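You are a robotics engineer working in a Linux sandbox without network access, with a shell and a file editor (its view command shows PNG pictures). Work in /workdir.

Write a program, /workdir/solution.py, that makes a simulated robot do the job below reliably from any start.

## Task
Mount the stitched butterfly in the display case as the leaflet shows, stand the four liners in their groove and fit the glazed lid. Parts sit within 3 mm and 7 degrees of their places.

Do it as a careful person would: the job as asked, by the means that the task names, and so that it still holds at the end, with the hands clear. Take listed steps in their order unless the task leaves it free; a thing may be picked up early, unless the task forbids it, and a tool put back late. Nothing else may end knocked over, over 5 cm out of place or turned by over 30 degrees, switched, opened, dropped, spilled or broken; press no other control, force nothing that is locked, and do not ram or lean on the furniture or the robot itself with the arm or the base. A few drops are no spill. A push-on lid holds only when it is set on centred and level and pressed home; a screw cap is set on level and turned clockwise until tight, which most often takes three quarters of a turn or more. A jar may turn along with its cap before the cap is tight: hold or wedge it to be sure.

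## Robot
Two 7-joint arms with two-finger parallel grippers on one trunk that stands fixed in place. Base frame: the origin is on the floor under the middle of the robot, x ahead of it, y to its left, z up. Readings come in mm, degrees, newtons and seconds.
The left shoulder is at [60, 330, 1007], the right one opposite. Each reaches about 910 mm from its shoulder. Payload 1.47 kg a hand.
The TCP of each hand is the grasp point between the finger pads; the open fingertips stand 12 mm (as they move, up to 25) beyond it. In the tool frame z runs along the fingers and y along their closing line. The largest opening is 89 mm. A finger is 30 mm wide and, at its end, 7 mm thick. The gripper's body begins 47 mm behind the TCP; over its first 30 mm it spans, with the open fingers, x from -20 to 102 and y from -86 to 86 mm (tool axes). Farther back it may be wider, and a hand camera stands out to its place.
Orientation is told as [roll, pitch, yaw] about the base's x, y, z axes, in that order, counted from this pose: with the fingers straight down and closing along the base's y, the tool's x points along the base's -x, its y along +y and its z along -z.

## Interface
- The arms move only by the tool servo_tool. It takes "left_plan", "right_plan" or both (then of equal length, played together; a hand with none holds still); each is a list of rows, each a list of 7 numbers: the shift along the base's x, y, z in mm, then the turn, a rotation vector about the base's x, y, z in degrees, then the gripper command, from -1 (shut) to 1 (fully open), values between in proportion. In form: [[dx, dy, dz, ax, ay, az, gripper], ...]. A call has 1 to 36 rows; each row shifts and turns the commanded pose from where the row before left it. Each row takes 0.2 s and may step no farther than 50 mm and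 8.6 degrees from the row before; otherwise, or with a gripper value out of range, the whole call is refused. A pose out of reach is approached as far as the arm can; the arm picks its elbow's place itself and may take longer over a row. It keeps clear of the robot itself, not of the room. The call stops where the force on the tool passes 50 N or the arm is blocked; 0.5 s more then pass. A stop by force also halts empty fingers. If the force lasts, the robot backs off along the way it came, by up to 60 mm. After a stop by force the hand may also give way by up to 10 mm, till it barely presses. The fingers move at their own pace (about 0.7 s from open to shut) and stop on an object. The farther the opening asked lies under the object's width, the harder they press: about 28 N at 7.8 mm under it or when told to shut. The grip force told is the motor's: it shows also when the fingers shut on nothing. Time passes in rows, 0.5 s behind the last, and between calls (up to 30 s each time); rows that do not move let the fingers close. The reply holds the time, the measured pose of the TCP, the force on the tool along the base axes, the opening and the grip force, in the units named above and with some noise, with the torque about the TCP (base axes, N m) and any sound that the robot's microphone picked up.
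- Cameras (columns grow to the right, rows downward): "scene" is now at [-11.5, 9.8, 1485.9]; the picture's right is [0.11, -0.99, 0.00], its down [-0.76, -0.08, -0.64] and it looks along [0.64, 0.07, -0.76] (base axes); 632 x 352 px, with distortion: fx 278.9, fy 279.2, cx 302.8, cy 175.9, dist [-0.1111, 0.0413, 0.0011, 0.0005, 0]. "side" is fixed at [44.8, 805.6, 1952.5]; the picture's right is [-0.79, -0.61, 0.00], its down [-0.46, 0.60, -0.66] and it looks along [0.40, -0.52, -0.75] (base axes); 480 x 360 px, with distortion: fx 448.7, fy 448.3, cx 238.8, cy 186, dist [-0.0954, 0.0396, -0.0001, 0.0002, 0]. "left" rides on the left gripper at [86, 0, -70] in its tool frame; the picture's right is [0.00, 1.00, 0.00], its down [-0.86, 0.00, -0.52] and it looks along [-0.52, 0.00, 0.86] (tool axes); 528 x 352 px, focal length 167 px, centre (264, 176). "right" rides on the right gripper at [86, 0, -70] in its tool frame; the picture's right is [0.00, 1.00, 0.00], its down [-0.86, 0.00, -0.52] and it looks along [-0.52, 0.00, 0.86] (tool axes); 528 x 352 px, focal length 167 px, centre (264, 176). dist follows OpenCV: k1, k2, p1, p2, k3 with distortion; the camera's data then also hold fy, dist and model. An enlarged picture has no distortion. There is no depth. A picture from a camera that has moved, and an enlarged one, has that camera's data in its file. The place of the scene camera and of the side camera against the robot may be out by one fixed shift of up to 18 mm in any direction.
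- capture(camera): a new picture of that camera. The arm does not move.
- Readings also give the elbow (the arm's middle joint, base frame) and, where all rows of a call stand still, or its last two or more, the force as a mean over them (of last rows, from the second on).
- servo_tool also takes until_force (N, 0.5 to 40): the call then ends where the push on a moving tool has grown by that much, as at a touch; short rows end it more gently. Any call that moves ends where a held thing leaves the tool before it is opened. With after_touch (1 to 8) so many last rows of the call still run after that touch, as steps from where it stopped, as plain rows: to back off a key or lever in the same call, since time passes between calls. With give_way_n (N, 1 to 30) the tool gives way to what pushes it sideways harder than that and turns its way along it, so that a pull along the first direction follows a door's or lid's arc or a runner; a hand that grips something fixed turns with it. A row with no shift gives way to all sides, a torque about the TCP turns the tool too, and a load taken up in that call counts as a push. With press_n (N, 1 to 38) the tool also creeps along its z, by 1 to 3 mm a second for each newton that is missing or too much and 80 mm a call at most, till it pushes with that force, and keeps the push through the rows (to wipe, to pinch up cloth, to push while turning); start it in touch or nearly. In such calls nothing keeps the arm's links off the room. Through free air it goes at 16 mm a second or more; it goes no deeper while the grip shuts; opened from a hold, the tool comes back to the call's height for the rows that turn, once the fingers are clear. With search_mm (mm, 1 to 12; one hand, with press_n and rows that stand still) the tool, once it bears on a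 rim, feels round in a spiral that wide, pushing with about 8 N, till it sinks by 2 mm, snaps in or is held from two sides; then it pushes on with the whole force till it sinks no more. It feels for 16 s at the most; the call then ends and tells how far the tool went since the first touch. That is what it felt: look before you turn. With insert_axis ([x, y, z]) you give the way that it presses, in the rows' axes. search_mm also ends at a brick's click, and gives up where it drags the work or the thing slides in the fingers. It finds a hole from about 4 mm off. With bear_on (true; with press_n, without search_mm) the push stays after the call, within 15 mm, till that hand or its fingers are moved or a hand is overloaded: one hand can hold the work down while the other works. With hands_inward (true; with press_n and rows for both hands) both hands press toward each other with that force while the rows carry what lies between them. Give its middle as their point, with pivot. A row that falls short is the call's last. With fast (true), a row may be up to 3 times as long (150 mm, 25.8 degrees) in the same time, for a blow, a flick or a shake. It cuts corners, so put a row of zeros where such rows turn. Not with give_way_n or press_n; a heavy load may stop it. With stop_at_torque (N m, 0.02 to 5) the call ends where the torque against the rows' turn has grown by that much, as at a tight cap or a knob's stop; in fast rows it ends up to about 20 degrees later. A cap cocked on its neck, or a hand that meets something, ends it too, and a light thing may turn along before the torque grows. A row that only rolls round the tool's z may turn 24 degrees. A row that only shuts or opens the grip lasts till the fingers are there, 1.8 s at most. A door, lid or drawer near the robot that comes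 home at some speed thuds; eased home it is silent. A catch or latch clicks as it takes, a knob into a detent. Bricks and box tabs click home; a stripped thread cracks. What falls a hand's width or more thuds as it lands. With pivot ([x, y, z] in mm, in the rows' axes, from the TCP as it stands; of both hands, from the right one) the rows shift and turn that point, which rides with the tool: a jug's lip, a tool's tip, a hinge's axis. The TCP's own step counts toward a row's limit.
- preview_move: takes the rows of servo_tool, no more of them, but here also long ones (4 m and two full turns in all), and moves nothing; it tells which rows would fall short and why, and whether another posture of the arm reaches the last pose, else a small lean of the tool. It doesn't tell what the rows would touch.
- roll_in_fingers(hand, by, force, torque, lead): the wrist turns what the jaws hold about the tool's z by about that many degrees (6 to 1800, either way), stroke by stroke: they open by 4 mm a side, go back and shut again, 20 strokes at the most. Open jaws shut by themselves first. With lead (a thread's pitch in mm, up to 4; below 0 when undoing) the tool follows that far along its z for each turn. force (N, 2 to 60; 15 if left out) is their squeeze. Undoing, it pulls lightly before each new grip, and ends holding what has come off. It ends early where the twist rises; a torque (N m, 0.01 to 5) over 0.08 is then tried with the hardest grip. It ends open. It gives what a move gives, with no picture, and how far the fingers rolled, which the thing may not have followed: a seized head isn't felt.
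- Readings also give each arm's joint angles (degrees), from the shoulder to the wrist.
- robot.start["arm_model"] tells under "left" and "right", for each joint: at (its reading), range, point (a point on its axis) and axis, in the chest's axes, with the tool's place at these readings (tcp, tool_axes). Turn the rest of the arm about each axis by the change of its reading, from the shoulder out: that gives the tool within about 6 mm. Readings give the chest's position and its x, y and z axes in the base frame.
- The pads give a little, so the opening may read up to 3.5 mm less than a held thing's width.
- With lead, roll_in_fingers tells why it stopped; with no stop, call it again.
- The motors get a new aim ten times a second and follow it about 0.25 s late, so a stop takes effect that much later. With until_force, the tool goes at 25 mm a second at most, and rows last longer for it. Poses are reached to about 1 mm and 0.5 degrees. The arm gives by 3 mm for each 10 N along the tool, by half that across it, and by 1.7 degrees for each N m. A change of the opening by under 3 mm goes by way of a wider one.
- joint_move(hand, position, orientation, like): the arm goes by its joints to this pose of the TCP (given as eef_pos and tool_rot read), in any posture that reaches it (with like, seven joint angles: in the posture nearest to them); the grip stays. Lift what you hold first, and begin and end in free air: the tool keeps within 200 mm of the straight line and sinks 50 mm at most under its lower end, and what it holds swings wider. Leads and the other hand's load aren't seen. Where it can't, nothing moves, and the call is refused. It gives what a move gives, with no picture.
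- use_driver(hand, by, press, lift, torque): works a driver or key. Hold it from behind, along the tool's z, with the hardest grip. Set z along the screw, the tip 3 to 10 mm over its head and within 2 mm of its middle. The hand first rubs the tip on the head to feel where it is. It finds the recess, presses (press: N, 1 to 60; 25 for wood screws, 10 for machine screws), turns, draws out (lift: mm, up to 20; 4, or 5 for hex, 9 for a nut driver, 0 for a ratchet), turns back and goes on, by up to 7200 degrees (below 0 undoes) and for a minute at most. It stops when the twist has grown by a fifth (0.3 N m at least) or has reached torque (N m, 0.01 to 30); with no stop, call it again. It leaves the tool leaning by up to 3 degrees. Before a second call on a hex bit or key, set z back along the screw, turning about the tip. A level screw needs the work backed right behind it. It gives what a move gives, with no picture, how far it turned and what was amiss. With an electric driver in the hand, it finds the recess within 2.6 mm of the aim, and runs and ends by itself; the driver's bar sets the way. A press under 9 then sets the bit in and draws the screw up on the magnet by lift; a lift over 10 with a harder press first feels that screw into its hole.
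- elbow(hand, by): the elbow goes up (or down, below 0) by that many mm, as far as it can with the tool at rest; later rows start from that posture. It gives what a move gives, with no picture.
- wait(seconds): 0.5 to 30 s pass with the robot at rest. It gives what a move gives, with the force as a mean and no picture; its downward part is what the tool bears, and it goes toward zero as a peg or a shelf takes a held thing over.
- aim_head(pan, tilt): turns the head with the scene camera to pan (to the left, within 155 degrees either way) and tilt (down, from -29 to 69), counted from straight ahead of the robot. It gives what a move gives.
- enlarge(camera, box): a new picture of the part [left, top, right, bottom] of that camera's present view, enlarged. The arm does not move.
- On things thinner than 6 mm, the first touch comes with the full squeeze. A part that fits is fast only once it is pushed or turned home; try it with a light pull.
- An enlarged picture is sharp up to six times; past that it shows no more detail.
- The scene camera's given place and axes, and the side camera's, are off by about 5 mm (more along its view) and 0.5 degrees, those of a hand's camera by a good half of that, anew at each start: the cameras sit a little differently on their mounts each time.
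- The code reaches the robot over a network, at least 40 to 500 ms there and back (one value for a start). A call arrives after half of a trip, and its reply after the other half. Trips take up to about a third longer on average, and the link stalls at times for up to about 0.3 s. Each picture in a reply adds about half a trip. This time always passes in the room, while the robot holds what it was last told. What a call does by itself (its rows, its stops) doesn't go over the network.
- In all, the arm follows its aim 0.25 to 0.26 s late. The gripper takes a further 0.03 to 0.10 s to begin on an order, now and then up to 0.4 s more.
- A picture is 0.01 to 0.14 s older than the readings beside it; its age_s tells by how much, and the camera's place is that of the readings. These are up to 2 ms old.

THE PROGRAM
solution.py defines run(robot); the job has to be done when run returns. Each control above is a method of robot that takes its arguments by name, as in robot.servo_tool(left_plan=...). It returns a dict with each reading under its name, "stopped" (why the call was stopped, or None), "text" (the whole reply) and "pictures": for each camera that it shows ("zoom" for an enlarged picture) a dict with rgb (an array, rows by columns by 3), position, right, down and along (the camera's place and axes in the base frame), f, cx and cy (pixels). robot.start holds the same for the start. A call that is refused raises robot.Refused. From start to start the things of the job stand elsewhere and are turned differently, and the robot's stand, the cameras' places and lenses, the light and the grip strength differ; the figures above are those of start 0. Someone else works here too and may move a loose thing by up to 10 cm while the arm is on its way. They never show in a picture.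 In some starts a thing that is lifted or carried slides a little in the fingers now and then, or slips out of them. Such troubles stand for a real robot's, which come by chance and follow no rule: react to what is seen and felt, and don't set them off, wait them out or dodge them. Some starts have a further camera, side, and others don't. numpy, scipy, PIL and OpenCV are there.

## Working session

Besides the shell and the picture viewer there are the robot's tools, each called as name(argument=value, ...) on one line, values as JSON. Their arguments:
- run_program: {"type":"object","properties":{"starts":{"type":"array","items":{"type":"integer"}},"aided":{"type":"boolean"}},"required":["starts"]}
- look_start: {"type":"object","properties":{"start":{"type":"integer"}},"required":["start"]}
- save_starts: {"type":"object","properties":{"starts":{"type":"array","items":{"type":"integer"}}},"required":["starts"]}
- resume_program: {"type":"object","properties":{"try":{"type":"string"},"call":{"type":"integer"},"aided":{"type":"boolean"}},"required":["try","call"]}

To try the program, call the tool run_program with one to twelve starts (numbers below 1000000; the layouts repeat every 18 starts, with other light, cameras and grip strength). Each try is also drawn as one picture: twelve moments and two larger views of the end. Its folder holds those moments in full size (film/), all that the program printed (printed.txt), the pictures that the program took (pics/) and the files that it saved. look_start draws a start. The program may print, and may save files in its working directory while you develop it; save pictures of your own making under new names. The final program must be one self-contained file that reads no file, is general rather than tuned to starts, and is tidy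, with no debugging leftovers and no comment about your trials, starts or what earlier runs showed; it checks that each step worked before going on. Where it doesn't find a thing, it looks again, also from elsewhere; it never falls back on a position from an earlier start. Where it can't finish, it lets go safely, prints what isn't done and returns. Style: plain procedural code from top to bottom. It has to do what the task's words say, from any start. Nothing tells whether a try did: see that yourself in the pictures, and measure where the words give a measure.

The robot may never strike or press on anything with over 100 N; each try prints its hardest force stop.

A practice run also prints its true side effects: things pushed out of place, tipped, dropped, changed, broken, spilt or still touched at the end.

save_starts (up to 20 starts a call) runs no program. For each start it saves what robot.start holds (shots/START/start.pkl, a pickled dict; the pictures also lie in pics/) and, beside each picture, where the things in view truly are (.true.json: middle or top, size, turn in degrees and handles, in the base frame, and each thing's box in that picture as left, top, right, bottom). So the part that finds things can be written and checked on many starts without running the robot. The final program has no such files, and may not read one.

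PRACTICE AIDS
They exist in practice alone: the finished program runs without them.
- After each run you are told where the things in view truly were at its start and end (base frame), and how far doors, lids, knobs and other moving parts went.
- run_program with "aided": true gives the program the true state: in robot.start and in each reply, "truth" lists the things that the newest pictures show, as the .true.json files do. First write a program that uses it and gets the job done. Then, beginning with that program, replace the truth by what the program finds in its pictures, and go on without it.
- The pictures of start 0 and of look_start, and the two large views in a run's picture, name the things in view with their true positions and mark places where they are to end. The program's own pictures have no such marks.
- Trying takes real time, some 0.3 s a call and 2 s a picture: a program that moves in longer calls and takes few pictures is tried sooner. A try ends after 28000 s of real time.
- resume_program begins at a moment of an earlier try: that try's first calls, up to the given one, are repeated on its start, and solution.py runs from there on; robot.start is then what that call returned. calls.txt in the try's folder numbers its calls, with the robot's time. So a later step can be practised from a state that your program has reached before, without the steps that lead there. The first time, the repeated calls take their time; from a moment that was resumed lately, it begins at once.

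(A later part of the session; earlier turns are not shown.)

```bash
cd /workdir/dev; cat build.py; python3 build.py final; wc /workdir/solution.py; sed -n 1,420p /workdir/solution.py
```

```text
import sys, glob, pickle, base64, zlib
src=''.join(open(f).read() for f in sorted(glob.glob('/workdir/src/[0-9]_*.py')))
if len(sys.argv)>1 and sys.argv[1]=='final':
    open('/workdir/solution.py','w').write(src); sys.exit()
res='';n=0;code=''
if len(sys.argv)>2 and sys.argv[1]=='exp': code=open(sys.argv[2]).read()
elif len(sys.argv)>2:   # build.py run call [code]
    n=int(sys.argv[2]); st=pickle.load(open(glob.glob(f'/workdir/runs/{sys.argv[1]}*/state{n:03d}.pkl')[0],'rb'))
    for w in st['whole'].values(): w['shape']=w['gray'].shape; w.pop('rgb',None); w.pop('gray')
    for s in st['stitches'].values(): s['looks']=s['looks']
    res=base64.b85encode(zlib.compress(pickle.dumps(st))).decode(); code=open(sys.argv[3]).read() if len(sys.argv)>3 else 'job()'
tr=open('/workdir/dev/trace.txt').read().split()
open('/workdir/solution.py','w').write(src+f'\n_RESUME={res!r}\n_RESUME_N={n}\n_RESUME_CODE={code!r}\n_TRACE={tr!r}\n'+open('/workdir/dev/debug.py').read())
 1699 11058 84994 /workdir/solution.py
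"""Mounts the butterfly in the display case, stands the liners in their groove and fits the lid.

Poses are 4x4 matrices in the base frame (mm, degrees). A thing's frame lies in the middle of its underside,
with x along its long side and z up. A hand's frame lies at the TCP, with x along the closing line,
y toward its camera and z back along the fingers.
"""
from contextlib import suppress
from itertools import combinations, product

import cv2
import numpy as np
from numpy.linalg import inv, norm
from scipy.ndimage import map_coordinates
from scipy.optimize import least_squares, nnls
from scipy.spatial import ConvexHull
from scipy.spatial.transform import Rotation

STATE = {}


# ---------------------------------------------------------------- geometry

def shift(x=0, y=0, z=0):
    pose = np.eye(4)
    pose[:3, 3] = x, y, z
    return pose


def turn(x=0, y=0, z=0):
    pose = np.eye(4)
    pose[:3, :3] = Rotation.from_rotvec([x, y, z], degrees=True).as_matrix()
    return pose


def carry(pose, points):
    return np.asarray(points, float) @ pose[:3, :3].T + pose[:3, 3]


def nudged(pose, change):
    return pose @ shift(*change[:3]) @ turn(*change[3:])


def rotvec(matrix):
    return Rotation.from_matrix(matrix[:3, :3]).as_rotvec(degrees=True)


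def offset(first, second):
    """The shift and turn that lead from the first pose to the second, in the first one's axes."""
    between = inv(first) @ second
    return np.r_[between[:3, 3], rotvec(between)]


def wrapped(angle, period=360):
    return (angle + period / 2) % period - period / 2


def heading(pose):
    """The part of a pose's turn that goes about the vertical."""
    return np.degrees(np.arctan2(pose[1, 0] - pose[0, 1], pose[0, 0] + pose[1, 1]))


def lean(pose):
    return np.degrees(np.arccos(np.clip(pose[2, 2], -1, 1)))


def upright(pose, z=None):
    return shift(pose[0, 3], pose[1, 3], pose[2, 3] if z is None else z) @ turn(z=heading(pose))


def gap(first, second):
    """The distance between two convex solids."""
    spans = (first[:, None] - second).reshape(-1, 3)
    return nnls(np.vstack([spans.T, np.full(len(spans), 1e4)]), np.array([0, 0, 0, 1e4]), maxiter=1000)[1]


def crowding(firsts, seconds, margin):
    """By how much, in sum, solids of two lists come nearer to each other than the margin."""
    bounds = [np.array([[solid.min(0), solid.max(0)] for solid in group]) for group in (firsts, seconds)]
    apart = np.maximum(bounds[0][:, None, 0] - bounds[1][:, 1], bounds[1][:, 0] - bounds[0][:, None, 1]).max(2)
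    return sum(max(0, margin - gap(firsts[one], seconds[two])) for one, two in np.argwhere(apart < margin))


def solve(misfit, spread, noise):
    """The change that makes the misfits smallest, outliers aside; spread tells how far each unknown may be off."""
    spread = np.asarray(spread, float)
    free = np.eye(len(spread))[spread > 0] * spread

    def costs(unknown):
        error = misfit(unknown @ free) / noise
        return np.r_[np.sign(error) * np.sqrt(np.log1p(error ** 2)), unknown]
    return least_squares(costs, np.zeros(len(free)), method="lm", xtol=1e-4, ftol=1e-4).x @ free


# ---------------------------------------------------------------- the things; a shape is a list of convex solids

def box(xs, ys, zs):
    return np.array([[x, y, z] for x in xs for y in ys for z in zs], float)


def slab(length, width, low, high, x=0, y=0):
    return box((x - length / 2, x + length / 2), (y - width / 2, y + width / 2), {low, high})


def walls(length, width, thick, low, high):
    return ([slab(length, thick, low, high, y=side * (width - thick) / 2) for side in (-1, 1)]
            + [slab(thick, width, low, high, x=side * (length - thick) / 2) for side in (-1, 1)])


def ring(radius, count=16):
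    angles = np.arange(count) * 2 * np.pi / count
    return radius * np.stack([np.cos(angles), np.sin(angles), 0 * angles], 1)


def spindle(*stations):
    return np.vstack([ring(radius)[:, [0, 2, 1]] * [1, 1, 1.2] + [0, y, 28] for y, radius in stations])


def wing(side, colour, top, outline, eye, root, slot, grip, width, heel):
    """A wing from the measures of the left one; side is 1 for that and -1 for its mirror image."""
    mirror = np.array([side, 1, 1])
    outline = np.c_[np.reshape(outline, (-1, 2)), np.zeros(len(outline) // 2)] * mirror
    return {"hand": "left", "pattern": (colour, 48, 28, 0, 26), "top": top, "outline": outline,
            "shape": [np.vstack([outline + [0, 0, top], outline + [0, 0, top - 7]]), slab(20, 12, 8, top - 7), slab(14, 5, 0, 8)],
            "eye": [*eye, 0] * mirror, "root": [*root, 0] * mirror, "seat": shift(side * slot[0], slot[1], FLOOR),
            "foot": slab(14, 5, 0, 0), "rim": PAD, "heel": (shift(z=heel[0]) @ turn(z=90) @ turn(x=180), heel[1]), "width": width,
            "grip": shift(side * grip[0], grip[1], top - grip[2]) @ turn(z=side * grip[3])}


def liner(length, row, seat, rim):
    return {"hand": "right", "top": 37, "length": length, "stand": shift(0, row, GROOVE), "seat": seat, "rim": rim,
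            "foot": slab(length, 6, 0, 0),
            "shape": [np.vstack([slab(length, 6, 1, 36), slab(length - 2, 4, 0, 37)])],
            "strip": np.vstack([slab(length, 6, 36, 36), slab(length - 2, 4, 37, 37)]),
            "heel": (shift(z=12) @ turn(z=90) @ turn(x=180), 6), "grip": shift(z=28) @ turn(z=90), "width": 6}


GROOVE, FLOOR, PAD, WALL, LINED = 4.5, 6, 14, 32, 42
HIND = {"colour": "orange", "top": 19, "eye": (-5.25, -7.8), "root": (17.2, 25), "slot": (-24.8, -18.8),
        "grip": (-0.9, 5.2, 7.5, -8.5), "width": 35, "heel": (6.5, 5),
        "outline": (18.5, 26, 19, 23, 13.8, -9.8, 10, -19.7, 5, -26.8, -0.8, -29.4, -6.5, -26.8, -12, -20.8,
                    -16, -12.5, -18.6, 2.2, -17.5, 11, -13.8, 17.4, 15.5, 26.5)}
FORE = {"colour": "blue", "top": 26, "eye": (-9.3, 4.8), "root": (29.9, -14.7), "slot": (-38.15, 22.65),
        "grip": (0.2, -2.7, 5.5, 48), "width": 37.5, "heel": (15, 12),
        "outline": (30.9, -13.1, 23.5, 1.2, 14.7, 10, 3.7, 18.2, -7.3, 22.6, -18.3, 24.5, -24.8, 23, -28.2, 16.8,
                    -12.3, -15.1, -6.2, -20.6, 0.4, -22.5, 9.2, -22.7, 19.1, -20.6, 27.9, -16.4)}
THINGS = {
    "left hind wing": wing(1, **HIND),
    "right hind wing": wing(-1, **HIND),
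    "left fore wing": wing(1, **FORE),
    "right fore wing": wing(-1, **FORE),
    "body": {"hand": "left", "top": 34, "seat": shift(z=FLOOR), "rim": PAD, "grip": shift(z=23.5), "width": 10,
             "pattern": ("plum", 48, 8, 0, 30), "foot": slab(5, 14, 0, 0), "heel": (shift(z=16) @ turn(x=180), 8),
             "shape": [spindle((-30.1, 0.85), (-19.6, 4), (-4.3, 4.6), (0.6, 3.65)),
                       spindle((0.6, 3.65), (5.2, 4.95), (13, 4.8), (17.6, 2.8)),
                       spindle((17.6, 2.8), (21.2, 4.1), (25.2, 0.85)),
                       slab(7.9, 19.8, 7.9, 26), np.vstack([slab(5, 13.6, 1, 7.9), slab(3, 11.6, 0, 0)])]},
    "far liner": liner(169, 54, shift(0, 66.75, GROOVE), WALL),
    "near liner": liner(169, 18, shift(0, -66.75, GROOVE), WALL),
    "left liner": liner(126, -18, shift(-81.75, 0, GROOVE) @ turn(z=90), LINED),
    "right liner": liner(126, -54, shift(81.75, 0, GROOVE) @ turn(z=90), LINED),
    "lid": {"hand": "right", "top": 28, "seat": shift(z=WALL), "rim": LINED, "foot": slab(172, 142, 0, 0),
            "shape": walls(190, 160, 9, 0.5, 28), "grip": shift(0, -75.5, 17) @ turn(z=90), "width": 9,
            "pattern": ("dark", 190, 160, 10, 16)},
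    "case": {"pattern": ("dark", 190, 160, 10, 16),
             "shape": [np.vstack(parts) for parts in zip(walls(190.3, 160.3, 10, PAD, WALL), walls(190.3, 160.3, 16.6, PAD, PAD),
                                                         walls(190.3, 160.3, 0.1, 0, 0))]
             + [slab(14.6, 5.6, PAD, PAD, side * x, y) for x, y in (HIND["slot"], FORE["slot"]) for side in (-1, 1)]
             + [slab(5.6, 14.6, PAD, PAD)]},
    "block": {"shape": [slab(190, 132, 0, 14)], "pattern": ("brown", 190, 132, 0, 14)},
    "board": {"shape": [slab(200, 180, 0, 14)], "pattern": ("brown", 200, 180, 0, 14)},
}
WINGS, LINERS = [[name for name in THINGS if name.endswith(kind)] for kind in ("wing", "liner")]
BUTTERFLY = [*WINGS, "body"]
PARTS = [*BUTTERFLY, *LINERS, "lid"]


def solids(name, pose):
    return [carry(pose, solid) for solid in THINGS[name]["shape"]]


def corners(name, pose):
    return np.vstack(solids(name, pose))


def middle(name, pose):
    points = corners(name, np.eye(4))
    return carry(pose, (points.min(0) + points.max(0)) / 2)


def finger_length(width):
    """How far the fingertips stand beyond the TCP at this opening."""
    return np.interp(width, [0, 22, 44, 62, 89], [24.6, 25, 23.8, 20.8, 12])


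def gripper(pose, width):
    tip, pad = -finger_length(width), width / 2
    half = [box((pad, pad + 6.5), (-16, 16), (tip, tip + 40)), box((pad, pad + 13), (-9, 9), (tip + 7, tip + 45)),
            np.vstack([box((pad, pad + 16), (-10, 10), [tip + 40]), box((pad + 5, pad / 1.5 + 58), (-10, 10), [tip + 70])])]
    return [carry(pose, solid * [side, 1, 1]) for solid in half for side in (-1, 1)]


def housing(pose):
    """Solids around a hand's camera and its body."""
    return [carry(pose, slab(40, 40, 55, 90, y=90)), carry(pose, np.vstack([ring(40, 8) + [0, 0, 50], ring(55, 8) + [0, 0, 250]]))]


def hand_solids(pose, width):
    return gripper(pose, width + 9) + gripper(pose, width)[:2] + housing(pose)

# ---------------------------------------------------------------- pictures

def read_picture(shot, camera):
    given = shift(*shot["position"])
    given[:3, :3] = Rotation.from_matrix(np.stack([shot["right"], shot["down"], shot["along"]], 1)).as_matrix()
    rgb = cv2.GaussianBlur(shot["rgb"].astype(np.float32), (0, 0), 0.6)
    return {"given": given, "pose": nudged(given, STATE["mount"][camera]), "f": shot["f"],
            "centre": np.array([shot["cx"], shot["cy"]]) - 0.5, "rgb": rgb, "gray": rgb.mean(2), "blockers": []}


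def shaded(pics, weights):
    """The pictures, with their brightness mixed from red, green and blue in this way."""
    return [{**pic, "gray": pic["rgb"] @ np.float32(weights)} for pic in pics]


def without(pics, covered):
    """The pictures, with what these solids cover left out of any fit."""
    return [{**pic, "blockers": pic["blockers"] + covered} for pic in pics]


def project(pic, points):
    seen = carry(inv(pic["pose"]), points)
    return pic["centre"] + pic["f"] * seen[..., :2] / np.maximum(seen[..., 2:], 5)


def on_plane(pic, pixels, plane):
    """Where the rays through these pixels meet the plane z = 0 of a frame, in that frame."""
    camera = inv(plane) @ pic["pose"]
    rays = np.c_[(pixels - pic["centre"]) / pic["f"], np.ones(len(pixels))] @ camera[:3, :3].T
    return camera[:3, 3] - rays * camera[2, 3] / rays[:, 2:]


def plan_grid(half, step):
    """The points of a square plan view that reaches so far from a frame's origin."""
    ticks = np.arange(-round(half / step), round(half / step) + 1) * step
    return np.stack(np.broadcast_arrays(ticks[None], -ticks[:, None], 0.0), -1)


def plan_view(pic, plane, grid):
    pixels = project(pic, carry(plane, grid)).astype(np.float32)
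    return cv2.remap(pic["rgb"], pixels[..., 0], pixels[..., 1], cv2.INTER_LINEAR, borderValue=(np.nan,) * 3)


def hull(pic, solid):
    """A solid's outline in a picture: the corners' numbers, their pixels and the outward normals of the sides."""
    pixels = project(pic, solid)
    order = cv2.convexHull(pixels.astype(np.float32), returnPoints=False).ravel()
    sides = np.roll(pixels[order], -1, 0) - pixels[order]
    return order, pixels[order], sides[:, ::-1] * [1, -1] / (norm(sides, axis=1)[:, None] + 1e-9)


def outside(outline, pixels):
    _, corners, normals = outline
    return (pixels @ normals.T - (corners * normals).sum(1)).max(1)


def outline_points(shape, cover, pose, pic):
    """Points along a shape's outline where nothing covers it, their outward normals and the size of a pixel there."""
    hulls = [hull(pic, carry(pose, solid)) for solid in shape]
    points, normals, owners = [], [], []
    for number, (solid, (order, _, out)) in enumerate(zip(shape, hulls)):
        for first, second, normal in zip(solid[order], solid[np.roll(order, -1)], out):
            count = round(0.9 * norm(second - first) ** 0.65)
            points += [first + (second - first) * (k + 1) / (count + 1) for k in range(count)]
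            normals += [normal] * count
            owners += [number] * count
    points, normals = np.array(points), np.array(normals)
    pixels = project(pic, carry(pose, points))
    size = carry(inv(pic["pose"]) @ pose, points)[:, 2] / pic["f"]
    seen = (size > 0) & (pixels > 4).all(1) & (pixels < np.array(pic["gray"].shape[::-1]) - 5).all(1)
    for number, outline in enumerate(hulls):
        seen &= (outside(outline, pixels + 2 * normals) > 0) | (np.array(owners) == number)
    for solid in pic["blockers"] + [carry(pose, solid) for solid in cover]:
        seen &= outside(hull(pic, solid), pixels) * size > 1
    return points[seen], normals[seen], size[seen]


def contrast(pic, pixels, outward, tone):
    """The step in brightness across these pixels. Tone is -1 for a dark thing, 1 for a light one, 0 for either."""
    inner, outer = [map_coordinates(pic["gray"], (pixels + side * outward).T[::-1], order=1, mode="nearest").T for side in (-1, 1)]
    return np.maximum(tone * (inner - outer), 0) if tone else np.abs(inner - outer)


def edge_marks(shape, tone, cover, pose, pic, reach):
    """Looks for edges across a shape's outline, so far to either side."""
    points, normals, size = outline_points(shape, cover, pose, pic)
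    pixels = project(pic, carry(pose, points))
    steps = np.linspace(-1, 1, 41) * np.maximum(reach / size, 2.5)[:, None]
    rise = contrast(pic, pixels[:, None] + normals[:, None] * steps[..., None], 0.8 * normals[:, None], tone)
    best = (rise * (1 - 0.4 * np.linspace(-1, 1, 41) ** 2)).argmax(1)
    peak, place = [values[np.arange(len(points)), best][:, None] for values in (rise, steps)]
    weight = np.maximum(rise - 0.6 * peak, 0) * (np.abs(steps - place) < 2.5) + 1e-9
    found = pixels + normals * ((weight * steps).sum(1) / weight.sum(1))[:, None]
    sharp = (peak[:, 0] > 5) & (best > 0) & (best < 40)
    return {"points": points[sharp], "normals": normals[sharp], "found": found[sharp], "size": size[sharp], "sought": normals}


def edge_misfit(marks, pose, pic):
    return ((project(pic, carry(pose, marks["points"])) - marks["found"]) * marks["normals"]).sum(1) * marks["size"]


def fit(outlines, pose, pics, spread, reach):
    """Draws outlines (shape, tone, cover) onto their edges in the pictures. Gives the pose and the share that matches."""
    for now in [r for r in (16, 10, 6, 4, 2.5, 1.5, 1) if r <= reach]:
        marks = [(edge_marks(*outline, pose, pic, now), pic) for outline in outlines for pic in pics]
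        pose = nudged(pose, solve(lambda change: np.concatenate(
            [edge_misfit(m, nudged(pose, change), pic) for m, pic in marks]), spread, now / 5))
    hits = sum((np.abs(edge_misfit(m, pose, pic)) < 0.35 + m["size"] / 2).sum() for m, pic in marks)
    return pose, hits / max(20, sum(len(m["sought"]) for m, _ in marks))


def support(outlines, pose, pics):
    """The share of the outlines that lies near an edge, taken of the lines that run across or down the pictures, whichever is less."""
    marks = [(edge_marks(*outline, pose, pic, 1), pic) for outline in outlines for pic in pics]
    hits = [m["normals"][np.abs(edge_misfit(m, pose, pic)) < 1 + m["size"] / 2] for m, pic in marks]
    met, sought = [np.bincount(np.abs(np.vstack(normals)).argmax(1), minlength=2) for normals in (hits, [m["sought"] for m, _ in marks])]
    return (met / np.maximum(sought, 5)).min()


def best_fit(results):
    return max(results, key=lambda result: result[1])


def tint(view, pic, colour):
    """How well each point in a view of a picture has this colour, from 0 to 1."""
    white = np.median(pic["rgb"][pic["gray"] >= np.percentile(pic["gray"], 85 if colour == "cream" else 65)], 0)
    red, green, blue = np.moveaxis(np.nan_to_num(view / white, nan=0.7), 2, 0)
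    warmth = (red - blue) / (red + blue + 0.05)
    amounts = {"dark": [(0.47 - np.maximum(red, blue)) / 0.15, (0.27 - np.abs(warmth)) / 0.08],
               "plum": [(0.38 - red) / 0.1, ((red - green) / (red + green + 0.02) - 0.015) / 0.04, (0.2 - warmth) / 0.08],
               "brown": [(warmth - 0.04) / 0.08, (0.68 - green) / 0.1, (red - 0.2) / 0.08],
               "cream": [(green - 0.2) / 0.12, (0.29 - warmth) / 0.05, (warmth - 0.012) / 0.02],
               "orange": [(warmth - 0.33) / 0.12, (red - 0.4) / 0.15],
               "blue": [(-warmth - 0.08) / 0.12]}[colour]
    return np.clip(np.min(amounts, 0), 0, 1).astype(np.float32)


def front_edge(pic):
    """How far ahead of the robot the light table top begins."""
    points = np.stack(np.broadcast_arrays(np.arange(200.0, 700, 2)[:, None], np.arange(-520.0, 400, 10), STATE["table"]), -1)
    light = np.percentile(np.nan_to_num(plan_view(pic, shift(), points)).min(2), 80, axis=1)
    return points[light < 0.8 * np.median(light[-40:]), 0, 0].max(initial=200)


def sightings(name, pic, around, half, least=0.2):
    """Rough poses of what has a thing's colour and size in a picture, the best first."""
    colour, length, width, band, height = THINGS[name]["pattern"]
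    step, margin = (4, 20) if length > 100 else (2, 8)
    plane = shift(around[0], around[1], STATE["table"] + height)
    grid, small = plan_grid(half + length / 2, step), plan_grid(0.7 * length + 2 * margin, step)
    values = tint(plan_view(pic, plane, grid), pic, colour)
    headings, scores = np.arange(-180, 0, 5), []
    for angle in headings:
        local = carry(turn(z=-angle), small)[..., :2]
        beyond = np.abs(local) - [length / 2, width / 2]
        depth, end = beyond.max(2), beyond.argmax(2)
        border = (depth > 0.5 * margin) & (depth < 1.5 * margin)
        regions = [(depth < 0) & (depth > -(band or width))]
        regions += [border | (depth < -band - margin)] if band else [
            border & (end == axis) & (side * local[..., axis] > 0) for axis in (0, 1) for side in (-1, 1)]
        own, *near = [cv2.filter2D(values, -1, np.float32(region / region.sum())) for region in regions]
        scores.append(own - (np.max(near, 0) + np.mean(near, 0)) / 2)
    ahead = grid[..., 0] + around[0]
    on_table = (norm(grid, axis=2) < half) & (ahead > STATE["edge"] + 10) & (ahead < STATE["limit"] + 20)
    best, poses = np.max(scores, 0) * on_table, []
    while len(poses) < 4 and best.max() > least:
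        spot = np.unravel_index(best.argmax(), best.shape)
        poses.append(plane @ shift(*grid[spot][:2], -height) @ turn(z=headings[np.argmax([s[spot] for s in scores])]))
        best[norm(grid - grid[spot], axis=2) < 0.85 * length] = 0
    return poses


# ---------------------------------------------------------------- the stitching of the wings

def stitches(pic, face, region):
    """Distinct spots of the stitching, seen on a plane within a polygon: their pixels and their looks."""
    grid = plan_grid(48, 0.2)
    view = np.nan_to_num(plan_view(pic, face, grid)).mean(2)
    view -= cv2.GaussianBlur(view, (0, 0), 8)
    view /= np.sqrt(cv2.GaussianBlur(view ** 2, (0, 0), 12) + 16)
    mask = np.zeros(view.shape, np.uint8)
    cv2.fillConvexPoly(mask, cv2.convexHull(np.int32(region[:, :2] * [5, -5] + 240)), 255)
    spots, looks = cv2.SIFT_create(1500, enable_precise_upscale=True).detectAndCompute(
        np.clip(128 + 45 * view, 0, 255).astype(np.uint8), mask)
    places = (np.array([[*spot.pt, 240] for spot in spots]).reshape(-1, 3) - 240) * [0.2, -0.2, 0]
    return {"places": places, "pixels": project(pic, carry(face, places)), "looks": looks}


def pair_up(first, second):
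    """The numbers of the spots that are alike in two sets and agree on one flat surface."""
    if min(len(first["places"]), len(second["places"])) < 12:
        return [], []
    pairs = np.array([[best.queryIdx, best.trainIdx] for best, rival
                      in cv2.BFMatcher().knnMatch(first["looks"], second["looks"], k=2)
                      if best.distance < 0.82 * rival.distance], int).reshape(-1, 2)
    pairs = pairs[np.unique(second["places"][pairs[:, 1]].round(1), axis=0, return_index=True)[1]]
    if len(pairs) < 12:
        return [], []
    _, agree = cv2.findHomography(first["places"][pairs[:, 0], :2], second["places"][pairs[:, 1], :2], cv2.RANSAC, 0.5)
    return pairs[agree.ravel() > 0].T


def surface(pics, face, region):
    """The plane of a wing's face from two pictures, or None."""
    for _ in range(2):
        first, second = [stitches(pic, face, region) for pic in pics]
        ones, twos = pair_up(first, second)
        if len(ones) < 12:
            return None
        face = nudged(face, solve(lambda change: (
            on_plane(pics[0], first["pixels"][ones], nudged(face, change))
```

```bash
sed -n 420,860p /workdir/solution.py
```

```text
            on_plane(pics[0], first["pixels"][ones], nudged(face, change))
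            - on_plane(pics[1], second["pixels"][twos], nudged(face, change)))[:, :2].ravel(), [0, 0, 30, 60, 60, 0], 0.4))
    return face


def read_wing(pic, face, names):
    """Tells which wing lies on this plane, by its eye and the fan of its stitches. Gives its name and pose, or None."""
    grid = plan_grid(80, 0.2)
    gray = np.nan_to_num(plan_view(pic, face, grid)).min(2)
    radius = norm(plan_grid(6.2, 0.2), axis=2)
    likeness = cv2.matchTemplate(gray[200:-200, 200:-200], np.float32((radius > 2.25) & (radius < 4.7)), cv2.TM_CCOEFF_NORMED)
    spot = np.array(np.unravel_index(likeness.argmax(), likeness.shape)) + 200 + len(radius) // 2
    eye, share = fit([([ring(4.7)], 1, [])], face @ shift(*grid[tuple(spot)]), [pic], [1, 1, 0, 0, 0, 0], 1)
    if likeness.max() < 0.55 or share < 0.6:
        return None
    gray = np.nan_to_num(plan_view(pic, eye, plan_grid(50, 0.2))).mean(2)
    slope = cv2.Scharr(gray, -1, 1, 0) - 1j * cv2.Scharr(gray, -1, 0, 1)
    real, imaginary, power = [cv2.GaussianBlur(part, (0, 0), 4) for part in ((slope ** 2).real, (slope ** 2).imag, np.abs(slope) ** 2)]
    grain = -(real + 1j * imaginary) / (power + 0.05 * np.median(power[150:350, 150:350]) + 100)
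    angles, options = np.radians(np.arange(0, 360, 0.2)), []
    for name in names:
        thing = THINGS[name]
        polygon = np.float32(thing["outline"][:, :2])
        points = np.array([point for point in plan_grid(30, 1.5).reshape(-1, 3)
                           if cv2.pointPolygonTest(polygon, tuple(point[:2]), True) > 2 and norm(point - thing["eye"]) > 8])
        fan = (points - thing["root"]) @ [1, 1j, 0]
        places = np.outer(np.exp(1j * angles), (points - thing["eye"]) @ [1, 1j, 0])
        seen = map_coordinates(grain, [250 - 5 * places.imag, 250 + 5 * places.real], order=1)
        agree = (seen * np.conj(np.outer(np.exp(1j * angles), fan / np.abs(fan)) ** 2)).real.mean(1)
        options.append((agree.max(), name, np.degrees(angles[agree.argmax()])))
    agree, name, angle = max(options)
    thing = THINGS[name]
    return (name, eye @ turn(z=angle) @ shift(*-thing["eye"][:2], -thing["top"])) if agree > 0.58 else None


def learn_wing(name, pose, pic):
    STATE["stitches"][name] = stitches(pic, pose @ shift(z=THINGS[name]["top"]), THINGS[name]["outline"] * 0.93)


def match_misfit(matches, face):
    return np.concatenate([(project(pic, carry(face @ side, places)) - pixels).ravel() * norm(face[:3, 3] - pic["pose"][:3, 3]) / pic["f"]
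                           for places, pixels, side, pic in matches])


def follow_wing(name, pose, pics):
    """The pose of a wing whose stitching, the same on both faces, has been learnt; None if no picture shows it near this pose."""
    known, thing = STATE["stitches"][name], THINGS[name]
    face = pose @ shift(z=thing["top"])
    for region in (ring(45), thing["outline"]):
        matches = []
        for pic in pics:
            side = shift(z=-7.3 if carry(inv(face), pic["pose"][:3, 3])[2] < 0 else 0)
            seen = stitches(pic, face @ side, region)
            ones, twos = pair_up(known, seen)
            if len(ones) >= 12:
                matches.append((known["places"][ones], seen["pixels"][twos], side, pic))
        if not matches:
            return None
        places, pixels, side, pic = max(matches, key=lambda match: len(match[0]))
        _, spins, shifts, _ = cv2.solvePnPGeneric(places, (pixels - pic["centre"]) / pic["f"], np.eye(3), None, flags=cv2.SOLVEPNP_IPPE)
        faces = [face] + [pic["pose"] @ shift(*place.ravel()) @ turn(*np.degrees(spin.ravel())) @ inv(side)
                          for spin, place in zip(spins, shifts) if np.isfinite([spin, place]).all()]
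        for noise in (5, 0.2):
            faces = [nudged(face, solve(lambda change: match_misfit(matches, nudged(face, change)), [30] * 6, noise)) for face in faces]
        face = min(faces, key=lambda face: np.abs(match_misfit(matches, face)).mean())
    return face @ shift(z=-thing["top"])


def match_wing(name, spot, pic):
    """The pose of a learnt wing that lies at any slant near a spot, or None."""
    facing = shift(*spot - pic["pose"][:3, 3]) @ pic["pose"] @ turn(x=180)
    for slant, count in ((0, 1), (45, 4), (180, 1), (135, 4), (65, 7)):
        for angle in np.arange(count) * 180 / count:
            pose = follow_wing(name, facing @ turn(z=angle) @ turn(x=slant) @ shift(z=-THINGS[name]["top"]), [pic])
            if pose is not None:
                return pose
    return None


# ---------------------------------------------------------------- liners that lie loose

def straight_edges(first, second):
    """The ends of the long straight edges just over the table that two pictures may have in common."""
    sights = []
    for pic in (first, second):
        lines = cv2.createLineSegmentDetector(quant=1).detect(np.uint8(pic["gray"]))[0]
        ends = np.zeros((0, 2, 2)) if lines is None else lines.reshape(-1, 2, 2)
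        ends = (ends[norm(ends[:, 0] - ends[:, 1], axis=1) > 55] - pic["centre"]) / pic["f"]
        sights.append(np.dstack([ends, np.ones((len(ends), 2))]) @ pic["pose"][:3, :3].T)
    start, base = first["pose"][:3, 3], second["pose"][:3, 3] - first["pose"][:3, 3]
    for one, two in product(*sights):
        here = start + one * (base @ np.cross(*two) / (one @ np.cross(*two)))[:, None]
        there = start + base - two * (base @ np.cross(*one) / (two @ np.cross(*one)))[:, None]
        ends = np.vstack([here, there])
        ends = ends[np.argsort(ends @ (here[1] - here[0]))]
        overlap = norm(here[1] - here[0]) + norm(there[1] - there[0]) - norm(ends[3] - ends[0])
        if np.abs(ends[:, 2] - STATE["table"] - 38).max() < 42 and overlap > 20:
            yield ends[[0, 3]]


def likeness(name, poses, pic):
    """How much a picture looks like a liner at each of these poses: edges along its outline, and cream within."""
    half = THINGS[name]["length"] / 2
    lines = np.array([np.linspace([-0.9 * half, y, z], [0.9 * half, y, z], 9)
                      for y, z in ((-3, 1), (3, 1), (-3, 36), (3, 36), (0, 9), (0, 18), (0, 28))]
                     + [np.linspace([x, y, 4], [x, y, 33], 9) for x in (-half, half) for y in (-3, 3)])
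    pixels = project(pic, np.einsum("nij,lkj->nlki", poses[:, :3, :3], lines) + poses[:, None, None, :3, 3])
    along = pixels[:, :, -1:] - pixels[:, :, :1]
    across = along[..., ::-1] * [1, -1] / norm(along, axis=-1, keepdims=True)
    steps = np.minimum(contrast(pic, pixels, 2 * across, 0) / 14, 1).mean(2)
    sides = np.take_along_axis(steps, np.argsort((pixels[:, :4, 4] * across[:, :1, 0]).sum(2))[:, [0, 3]], 1)
    cream = map_coordinates(pic["cream"], pixels[:, 4:7].T[::-1], order=1).mean((0, 1))
    return cream * (sides.sum(1) + (steps[:, 7:9].max(1) + steps[:, 9:].max(1)) / 2) / 3


def liner_guesses(name, pics):
    """Poses of a liner that has one of the straight edges in these pictures, with their likeness, the best first."""
    pics = [{**pic, "cream": tint(cv2.GaussianBlur(pic["rgb"], (0, 0), 1), pic, "cream")} for pic in shaded(pics, [0, 0, 1])]
    rolls = np.array([turn(x=roll) @ shift(0, y, -36) for roll in range(0, 360, 10) for y in (-3, 3)])
    guesses = []
    for first, last in [edge for pair in combinations(pics, 2) for edge in straight_edges(*pair)]:
        x, y, z = last - first
        spare = (THINGS[name]["length"] - norm(last - first)) / 2
        edge = shift(*(first + last) / 2) @ turn(z=np.degrees(np.arctan2(y, x))) @ turn(y=-np.degrees(np.arctan2(z, np.hypot(x, y))))
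        poses = np.concatenate([edge @ shift(slide) @ rolls for slide in (-spare, 0, spare)])
        poses = poses[(poses @ [0, 0, 18.5, 1])[:, 2] > STATE["table"]]
        if spare > -3 and len(poses):
            shares = np.mean([likeness(name, poses, pic) for pic in pics], 0)
            guesses.append((poses[shares.argmax()], shares.max()))
    return sorted(guesses, key=lambda guess: -guess[1])

# ---------------------------------------------------------------- moving and looking

SIDE = {"left": 1, "right": -1}
OTHER = {"left": "right", "right": "left"}


class Unfinished(Exception):
    """The job can't be taken further."""


def order(control, **arguments):
    reply = getattr(STATE["robot"], control)(**arguments)
    STATE["read"].update(reply)
    return reply


def hand_pose(hand):
    pose = shift(*STATE["read"][hand + "_eef_pos"])
    pose[:3, :3] = Rotation.from_euler("xyz", STATE["read"][hand + "_tool_rot"], degrees=True).as_matrix()
    return pose @ turn(z=90)


def opening(hand):
    return STATE["read"][hand + "_width"]


def twist(hand, pose):
    """How far the wrist is turned from where its camera stands ahead of it."""
    return wrapped(heading(pose) + 90 + 35 * SIDE[hand]) - 35 * SIDE[hand]


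def shoulder(hand):
    return np.array([60, 330 * SIDE[hand], 1007])


def spare_reach(hand, pose):
    flange = carry(pose, [0, 0, 247]) - shoulder(hand)
    along = flange @ pose[:3, 2]
    return 649 - np.hypot(norm(flange - along * pose[:3, 2]) - 76, along)


def strain(hand, pose):
    """A measure of how awkward a pose is for the arm."""
    turned, spare = abs(twist(hand, pose) + 35 * SIDE[hand]), spare_reach(hand, pose)
    return max(0, 25 - spare) + 10 * max(0, -spare) + max(0, turned - 135) + 0.02 * turned


def overreach(points):
    """How far these points go into the space behind the case's first place, where the leaflet stands."""
    return max(0, points[:, 0].max() - STATE["limit"])


def rows_between(hand, start, goal, step):
    first, last = [np.r_[pose[:3, 3], rotvec(turn(z=-heading(pose)) @ pose), twist(hand, pose) - 90] for pose in (start, goal)]
    if abs(last[6] - first[6]) > 345:
        last[6] = first[6] + wrapped(last[6] - first[6])
    change = last - first
    count = int(np.ceil(max(norm(change[:3]) / step, (norm(change[3:6]) + abs(change[6])) / min(8, step / 2.5), 1)))
    way = [turn(z=between[6]) @ turn(*between[3:6]) for between in np.linspace(first, last, count + 1)]
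    return [[*change[:3] / count, *rotvec(after @ inv(before))] for before, after in zip(way, way[1:])]


def move(hand, goals, width=None, step=45, rest=1, **options):
    """Leads the hand through these poses, with its fingers told to this width. Tells whether nothing stopped it."""
    if width is not None:
        STATE["width"][hand] = width
    way = [hand_pose(hand), *goals]
    rows = [row for start, goal in zip(way, goals) for row in rows_between(hand, start, goal, step)] + [[0] * 6] * rest
    rows = [[*map(float, row), float(np.clip(STATE["width"][hand] / 44.5 - 1, -1, 1))] for row in rows]
    return not any(order("servo_tool", **{hand + "_plan": rows[first:first + 36]}, **options)["stopped"]
                   for first in range(0, len(rows), 36))


def set_fingers(hand, width):
    move(hand, [], width, rest=3)


def rise(hand, by, step=15, **options):
    return move(hand, [shift(z=by) @ hand_pose(hand)], step=step, rest=0, **options)


def travel(hand, goal, width=None, clear=100, step=45):
    """Goes up, across and down, with the TCP at least so high over the table on the way across."""
    start, low = hand_pose(hand), STATE["table"] + clear
    way = [shift(z=low - pose[2, 3]) @ pose for pose in (start, goal) if pose[2, 3] < low - 2]
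    move(hand, way * int(norm(goal[:2, 3] - start[:2, 3]) > 8 or norm(offset(start, goal)[3:]) > 8) + [goal], width, step)
    joints = STATE["read"][hand + "_joint angles"]
    if abs(joints[2]) > 30 and joints[1] > 20 and lean(goal) < 30:
        order("elbow", hand=hand, by=150)
    return norm(offset(hand_pose(hand), goal)) < 8


def settle(hand, goal, points, within):
    """Corrects the hand's pose until these points, given in its frame, are over their places."""
    for _ in range(6):
        error = carry(goal, points) - carry(hand_pose(hand), points)
        if norm(error * [1, 1, 0.4], axis=1).max() < within:
            break
        move(hand, [goal], step=8, rest=2)


def contorted(hand):
    joints = STATE["read"][hand + "_joint angles"]
    return abs(joints[2]) > 90 or abs(joints[4]) > 90 or joints[5] < -5


def park(hand):
    """Takes the arm to its side, in its natural posture."""
    place = shift(360, 440 * SIDE[hand], STATE["table"] + 280) @ turn(z=-90)
    if hand_pose(hand)[2, 3] < STATE["table"] + 140:
        rise(hand, STATE["table"] + 170 - hand_pose(hand)[2, 3], 30)
    for _ in range(2):
        if norm(offset(hand_pose(hand), place)) > 10 or contorted(hand):
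            try:
                order("joint_move", hand=hand, position=place[:3, 3].tolist(), orientation=[0, 0, 180], like=[0, -10, 0, 120, 0, 50, 0])
            except STATE["robot"].Refused:
                travel(hand, place)


def make_ready(hand):
    park(OTHER[hand])
    if contorted(hand):
        park(hand)


def arm(hand):
    """Solids around the hand's body and the forearm."""
    pose, ball = hand_pose(hand), np.vstack([ring(60, 8), ring(60, 8)[:, [2, 0, 1]], ring(60, 8)[:, [1, 2, 0]]])
    wrist = carry(pose, [0, 0, 247])
    return housing(pose) + [np.vstack([wrist + 1.5 * ball, STATE["read"][hand + "_elbow"] + 1.5 * ball])]


def look(camera, points):
    """An enlarged picture of these points."""
    whole = STATE["whole"][camera]
    given = hand_pose(camera) @ STATE["wrist"][camera] if camera in SIDE else whole["given"]
    size = np.array(whole["gray"].shape[::-1])
    pixels = np.clip(project({**whole, "pose": nudged(given, STATE["mount"][camera])}, points), 0, size)
    extent = size * np.clip((np.ptp(pixels, axis=0) / size).max(), 0.17, 0.95)
    corner = np.clip((pixels.min(0) + pixels.max(0) - extent) / 2, 0, size - extent)
    frame = [int(value) for value in (*corner, *(corner + extent))]
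    pic = read_picture(order("enlarge", camera=camera, box=frame)["pictures"]["zoom"], camera)
    if camera in SIDE:
        pic["hand"] = pic["given"] @ inv(STATE["wrist"][camera])
        pic["blockers"] = gripper(pic["hand"], opening(camera))
    else:
        pic["blockers"] = [solid for hand in SIDE for solid in gripper(hand_pose(hand), opening(hand)) + arm(hand)]
    return pic


def look_at(camera, name, pose):
    points = corners(name, pose)
    return look(camera, 1.25 * points - 0.25 * points.mean(0))


def look_down(hand, target, radius, height, ahead=0, tilt=18, swing=0):
    """A picture of a spot from the hand's camera, placed so high over it and so far beyond it."""
    pose = turn(z=swing - 90) @ turn(x=tilt)
    pose[:3, 3] = target + carry(turn(z=swing - 90), [0, ahead, height]) - (pose @ STATE["wrist"][hand])[:3, 3]
    while spare_reach(hand, pose) < 15 or overreach(np.vstack(hand_solids(pose, 80))) > 50:
        pose[:2, 3] += 0.01 * (shoulder(hand) - pose[:3, 3])[:2]
    make_ready(hand)
    travel(hand, pose, 89)
    return look(hand, target + ring(radius))


# ---------------------------------------------------------------- finding things

FLAT = [10, 10, 0, 0, 0, 8]
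PLUM = [-1, 3, -1]


def stored_liners():
    return [name for name in LINERS if name not in STATE["at"]]


def outlines(name):
    """What shows of a thing as it now is: shapes with their tones and the solids that cover them."""
    shape = THINGS[name]["shape"]
    if name == "case" and "lid" in STATE["mounted"]:
        return [([slab(190, 160, 0, WALL + THINGS["lid"]["top"])], -1, [])]
    if name == "case":
        return [(shape, -1, [solid for part in STATE["mounted"] for solid in solids(part, THINGS[part]["seat"])])]
    if name == "block":
        return [(shape, -1, [carry(THINGS[part]["stand"], slab(THINGS[part]["length"], 12, 0, 38)) for part in stored_liners()])]
    if name == "body":
        return [(shape[:4], -1, shape[4:]), (shape[4:], 0, shape[:4])]
    return [(shape, 0 if name in LINERS else -1, [])]


def fit_thing(name, pose, pics, spread, reach):
    """Fits a thing's outlines; a large one also from a wall's thickness away, where one edge may pass for the next."""
    pose, share = fit(outlines(name), pose, shaded(pics, PLUM) if name == "body" else pics, spread, reach)
    if name not in ("case", "lid", "block") or share > 0.92:
        return pose, share
    others = [fit(outlines(name), pose @ shift(*aside), pics, spread, 4) for aside in ((0, 9), (0, -9), (9, 0), (-9, 0))]
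    return max([(pose, share)] + others, key=lambda result: result[1] + support(outlines(name), result[0], pics))


def follow(name, pose, pics, spread, reach=4):
    """A thing's exact pose from pictures that show it near this pose, or None."""
    if name in WINGS:
        return follow_wing(name, pose, pics)
    pose, share = fit_thing(name, pose, pics, spread, reach)
    return pose if share > 0.52 or (name in ("case", "lid") and support(outlines(name), pose, pics) > 0.65) else None


def follow_liner(name, pose, pic):
    """The exact pose of a liner that stands level in line with the hand's camera, or None."""
    slides = np.arange(-10, 10, 0.1)
    end = np.sign(carry(inv(pose), pic["pose"][:3, 3])[0]) * THINGS[name]["length"] / 2
    upper, lower = [project(pic, carry(pose, [[[end + slide, y, z] for y in (-1.5, 0, 1.5)] for slide in slides])) for z in (36, 1)]
    edges = [upper, np.where(lower[..., 1:] < upper[..., 1:], lower, upper)]
    steps = sum(np.prod([contrast(pic, pixels, np.array([0, -span]), 1).mean(1) for span in (1.2, 4)], 0) ** 0.25 for pixels in edges)
    pose, share = fit([([THINGS[name]["strip"]], 1, [])], pose @ shift(slides[steps.argmax()]), [pic], [0, 1, 0, 0, 0, 0.3], 2.5)
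    return pose if share > 0.3 and steps.max() > 5.5 else None


def survey():
    """A picture of the whole work place, with the arms out of the way."""
    for hand in SIDE:
        park(hand)
    STATE["survey"] = look("scene", box((380, 850), (-600, 600), [STATE["table"]]))


def rough_places(name, expected):
    """Where a large thing may be: where it was last seen, else what looks like it in a survey."""
    if name in STATE["at"]:
        yield STATE["at"][name]
    for attempt in range(2):
        if attempt or name in STATE["at"]:
            survey()
        found = sightings(name, STATE["survey"], (620, 0), 620)
        yield from sorted(found[:3], key=lambda pose: norm(pose[:2, 3] - expected[:2]))


def is_other(name, pose):
    """Tells whether a pose is just where another thing of the same colour is known to be."""
    return any(norm(middle(other, STATE["at"][other]) - middle(name, pose)) < 15 for other in STATE["at"]
               if other != name and THINGS[other].get("pattern", "-")[0] == THINGS[name]["pattern"][0])


def find_large(name, hand, expected):
    """Finds the case, the lid, the board or the liner block on the table."""
    for guess in rough_places(name, expected):
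        pic = look_down(hand, carry(guess, [0, 0, 20]), 170, 250, -20)
        for rough in sightings(name, pic, guess[:3, 3], 130)[:2] + [guess]:
            spread = FLAT if hand in STATE["calibrated"] else [10, 10, 3, 0, 0, 8]
            pose, share = best_fit(fit_thing(name, rough @ turn(z=angle), [pic], spread, 16)
                                   for angle in ((0, 180) if name == "case" and name not in STATE["at"] else (0,)))
            if share > 0.68 and abs(pose[2, 3] - STATE["table"]) < 15 and not is_other(name, pose):
                STATE["at"][name] = pose
                return pose
    raise Unfinished("the " + name + " isn't to be seen")


def sight_in(camera, name, pics, spread):
    """Works out how a camera really sits, from its pictures of one thing. Tells whether they agree."""
    pose, mount = upright(STATE["at"][name], STATE["table"]), STATE["mount"][camera]

    def placed(change):
        return [{**pic, "pose": nudged(pic["given"], mount + change)} for pic in pics]

    for reach in (10, 6, 4, 2.5, 1.5, 1, 1):
        marks = [edge_marks(*outlines(name)[0], pose, pic, reach) for pic in placed(0)]
        change = solve(lambda change: np.concatenate([edge_misfit(m, nudged(pose, change[6:]), pic) for m, pic
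                                                      in zip(marks, placed(change[:6]))]), [5] * 3 + [0.5] * 3 + spread, reach / 5)
        mount, pose = mount + change[:6], nudged(pose, change[6:])
    if min(fit(outlines(name), pose, [pic], [0.01] * 6, 1)[1] for pic in placed(0)) < 0.55:
        return False
    STATE["mount"][camera], STATE["at"][name] = mount, pose
    STATE["calibrated"].append(camera)
    return True


def calibrate(hand, name):
    """Looks at a thing from several sides to learn how the hand's camera sits."""
    for _ in range(3):
        spot = carry(STATE["at"][name], [0, 0, PAD])
        views = ((140, 250, 20, 10, 60), (110, 150, 30, 0, 0), (130, 190, 0, 12, -60), (130, 170, -70, 40, -120))
        pics = [look_down(hand, spot, *view, swing * SIDE[hand]) for *view, swing in views]
        if sight_in(hand, name, pics, [5, 5, 0, 0, 0, 3]):
            return
        find_large(name, hand, spot)
    raise Unfinished("the " + hand + " camera's pictures don't agree")


def calibrate_head():
    for _ in range(3):
        park("left")
        case = STATE["at"]["case"]
        pic = look("scene", case[:3, 3] + ring(170))
        for rough in sightings("case", pic, case[:3, 3], 50)[:1]:
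            STATE["mount"]["scene"] = offset(pic["given"], shift(*case[:2, 3] - rough[:2, 3]) @ pic["pose"])
            if sight_in("scene", "case", [pic], [0] * 6):
                return
        STATE["mount"]["scene"] = np.zeros(6)
        find_large("case", "left", case[:3, 3])
    raise Unfinished("the head camera doesn't show the case")


def two_views(spot, leeway=0):
    """Two pictures of a pose, from places in line with the arm, or turned by the leeway to lie across its x axis."""
    outward = np.degrees(np.arctan2(*(spot[:3, 3] - shoulder("left"))[1::-1]))
    swing = max((outward, outward - leeway, outward + leeway), key=lambda angle: abs(wrapped(angle - heading(spot), 180)))
    return [look_down("left", spot[:3, 3], 52, 160, ahead, tilt, swing) for ahead, tilt in ((-10, 14), (75, 4))]


def identify_wing(names, guess):
    """Takes a close look at what may be one of these wings and learns its stitching. Gives its name and pose, or None."""
```

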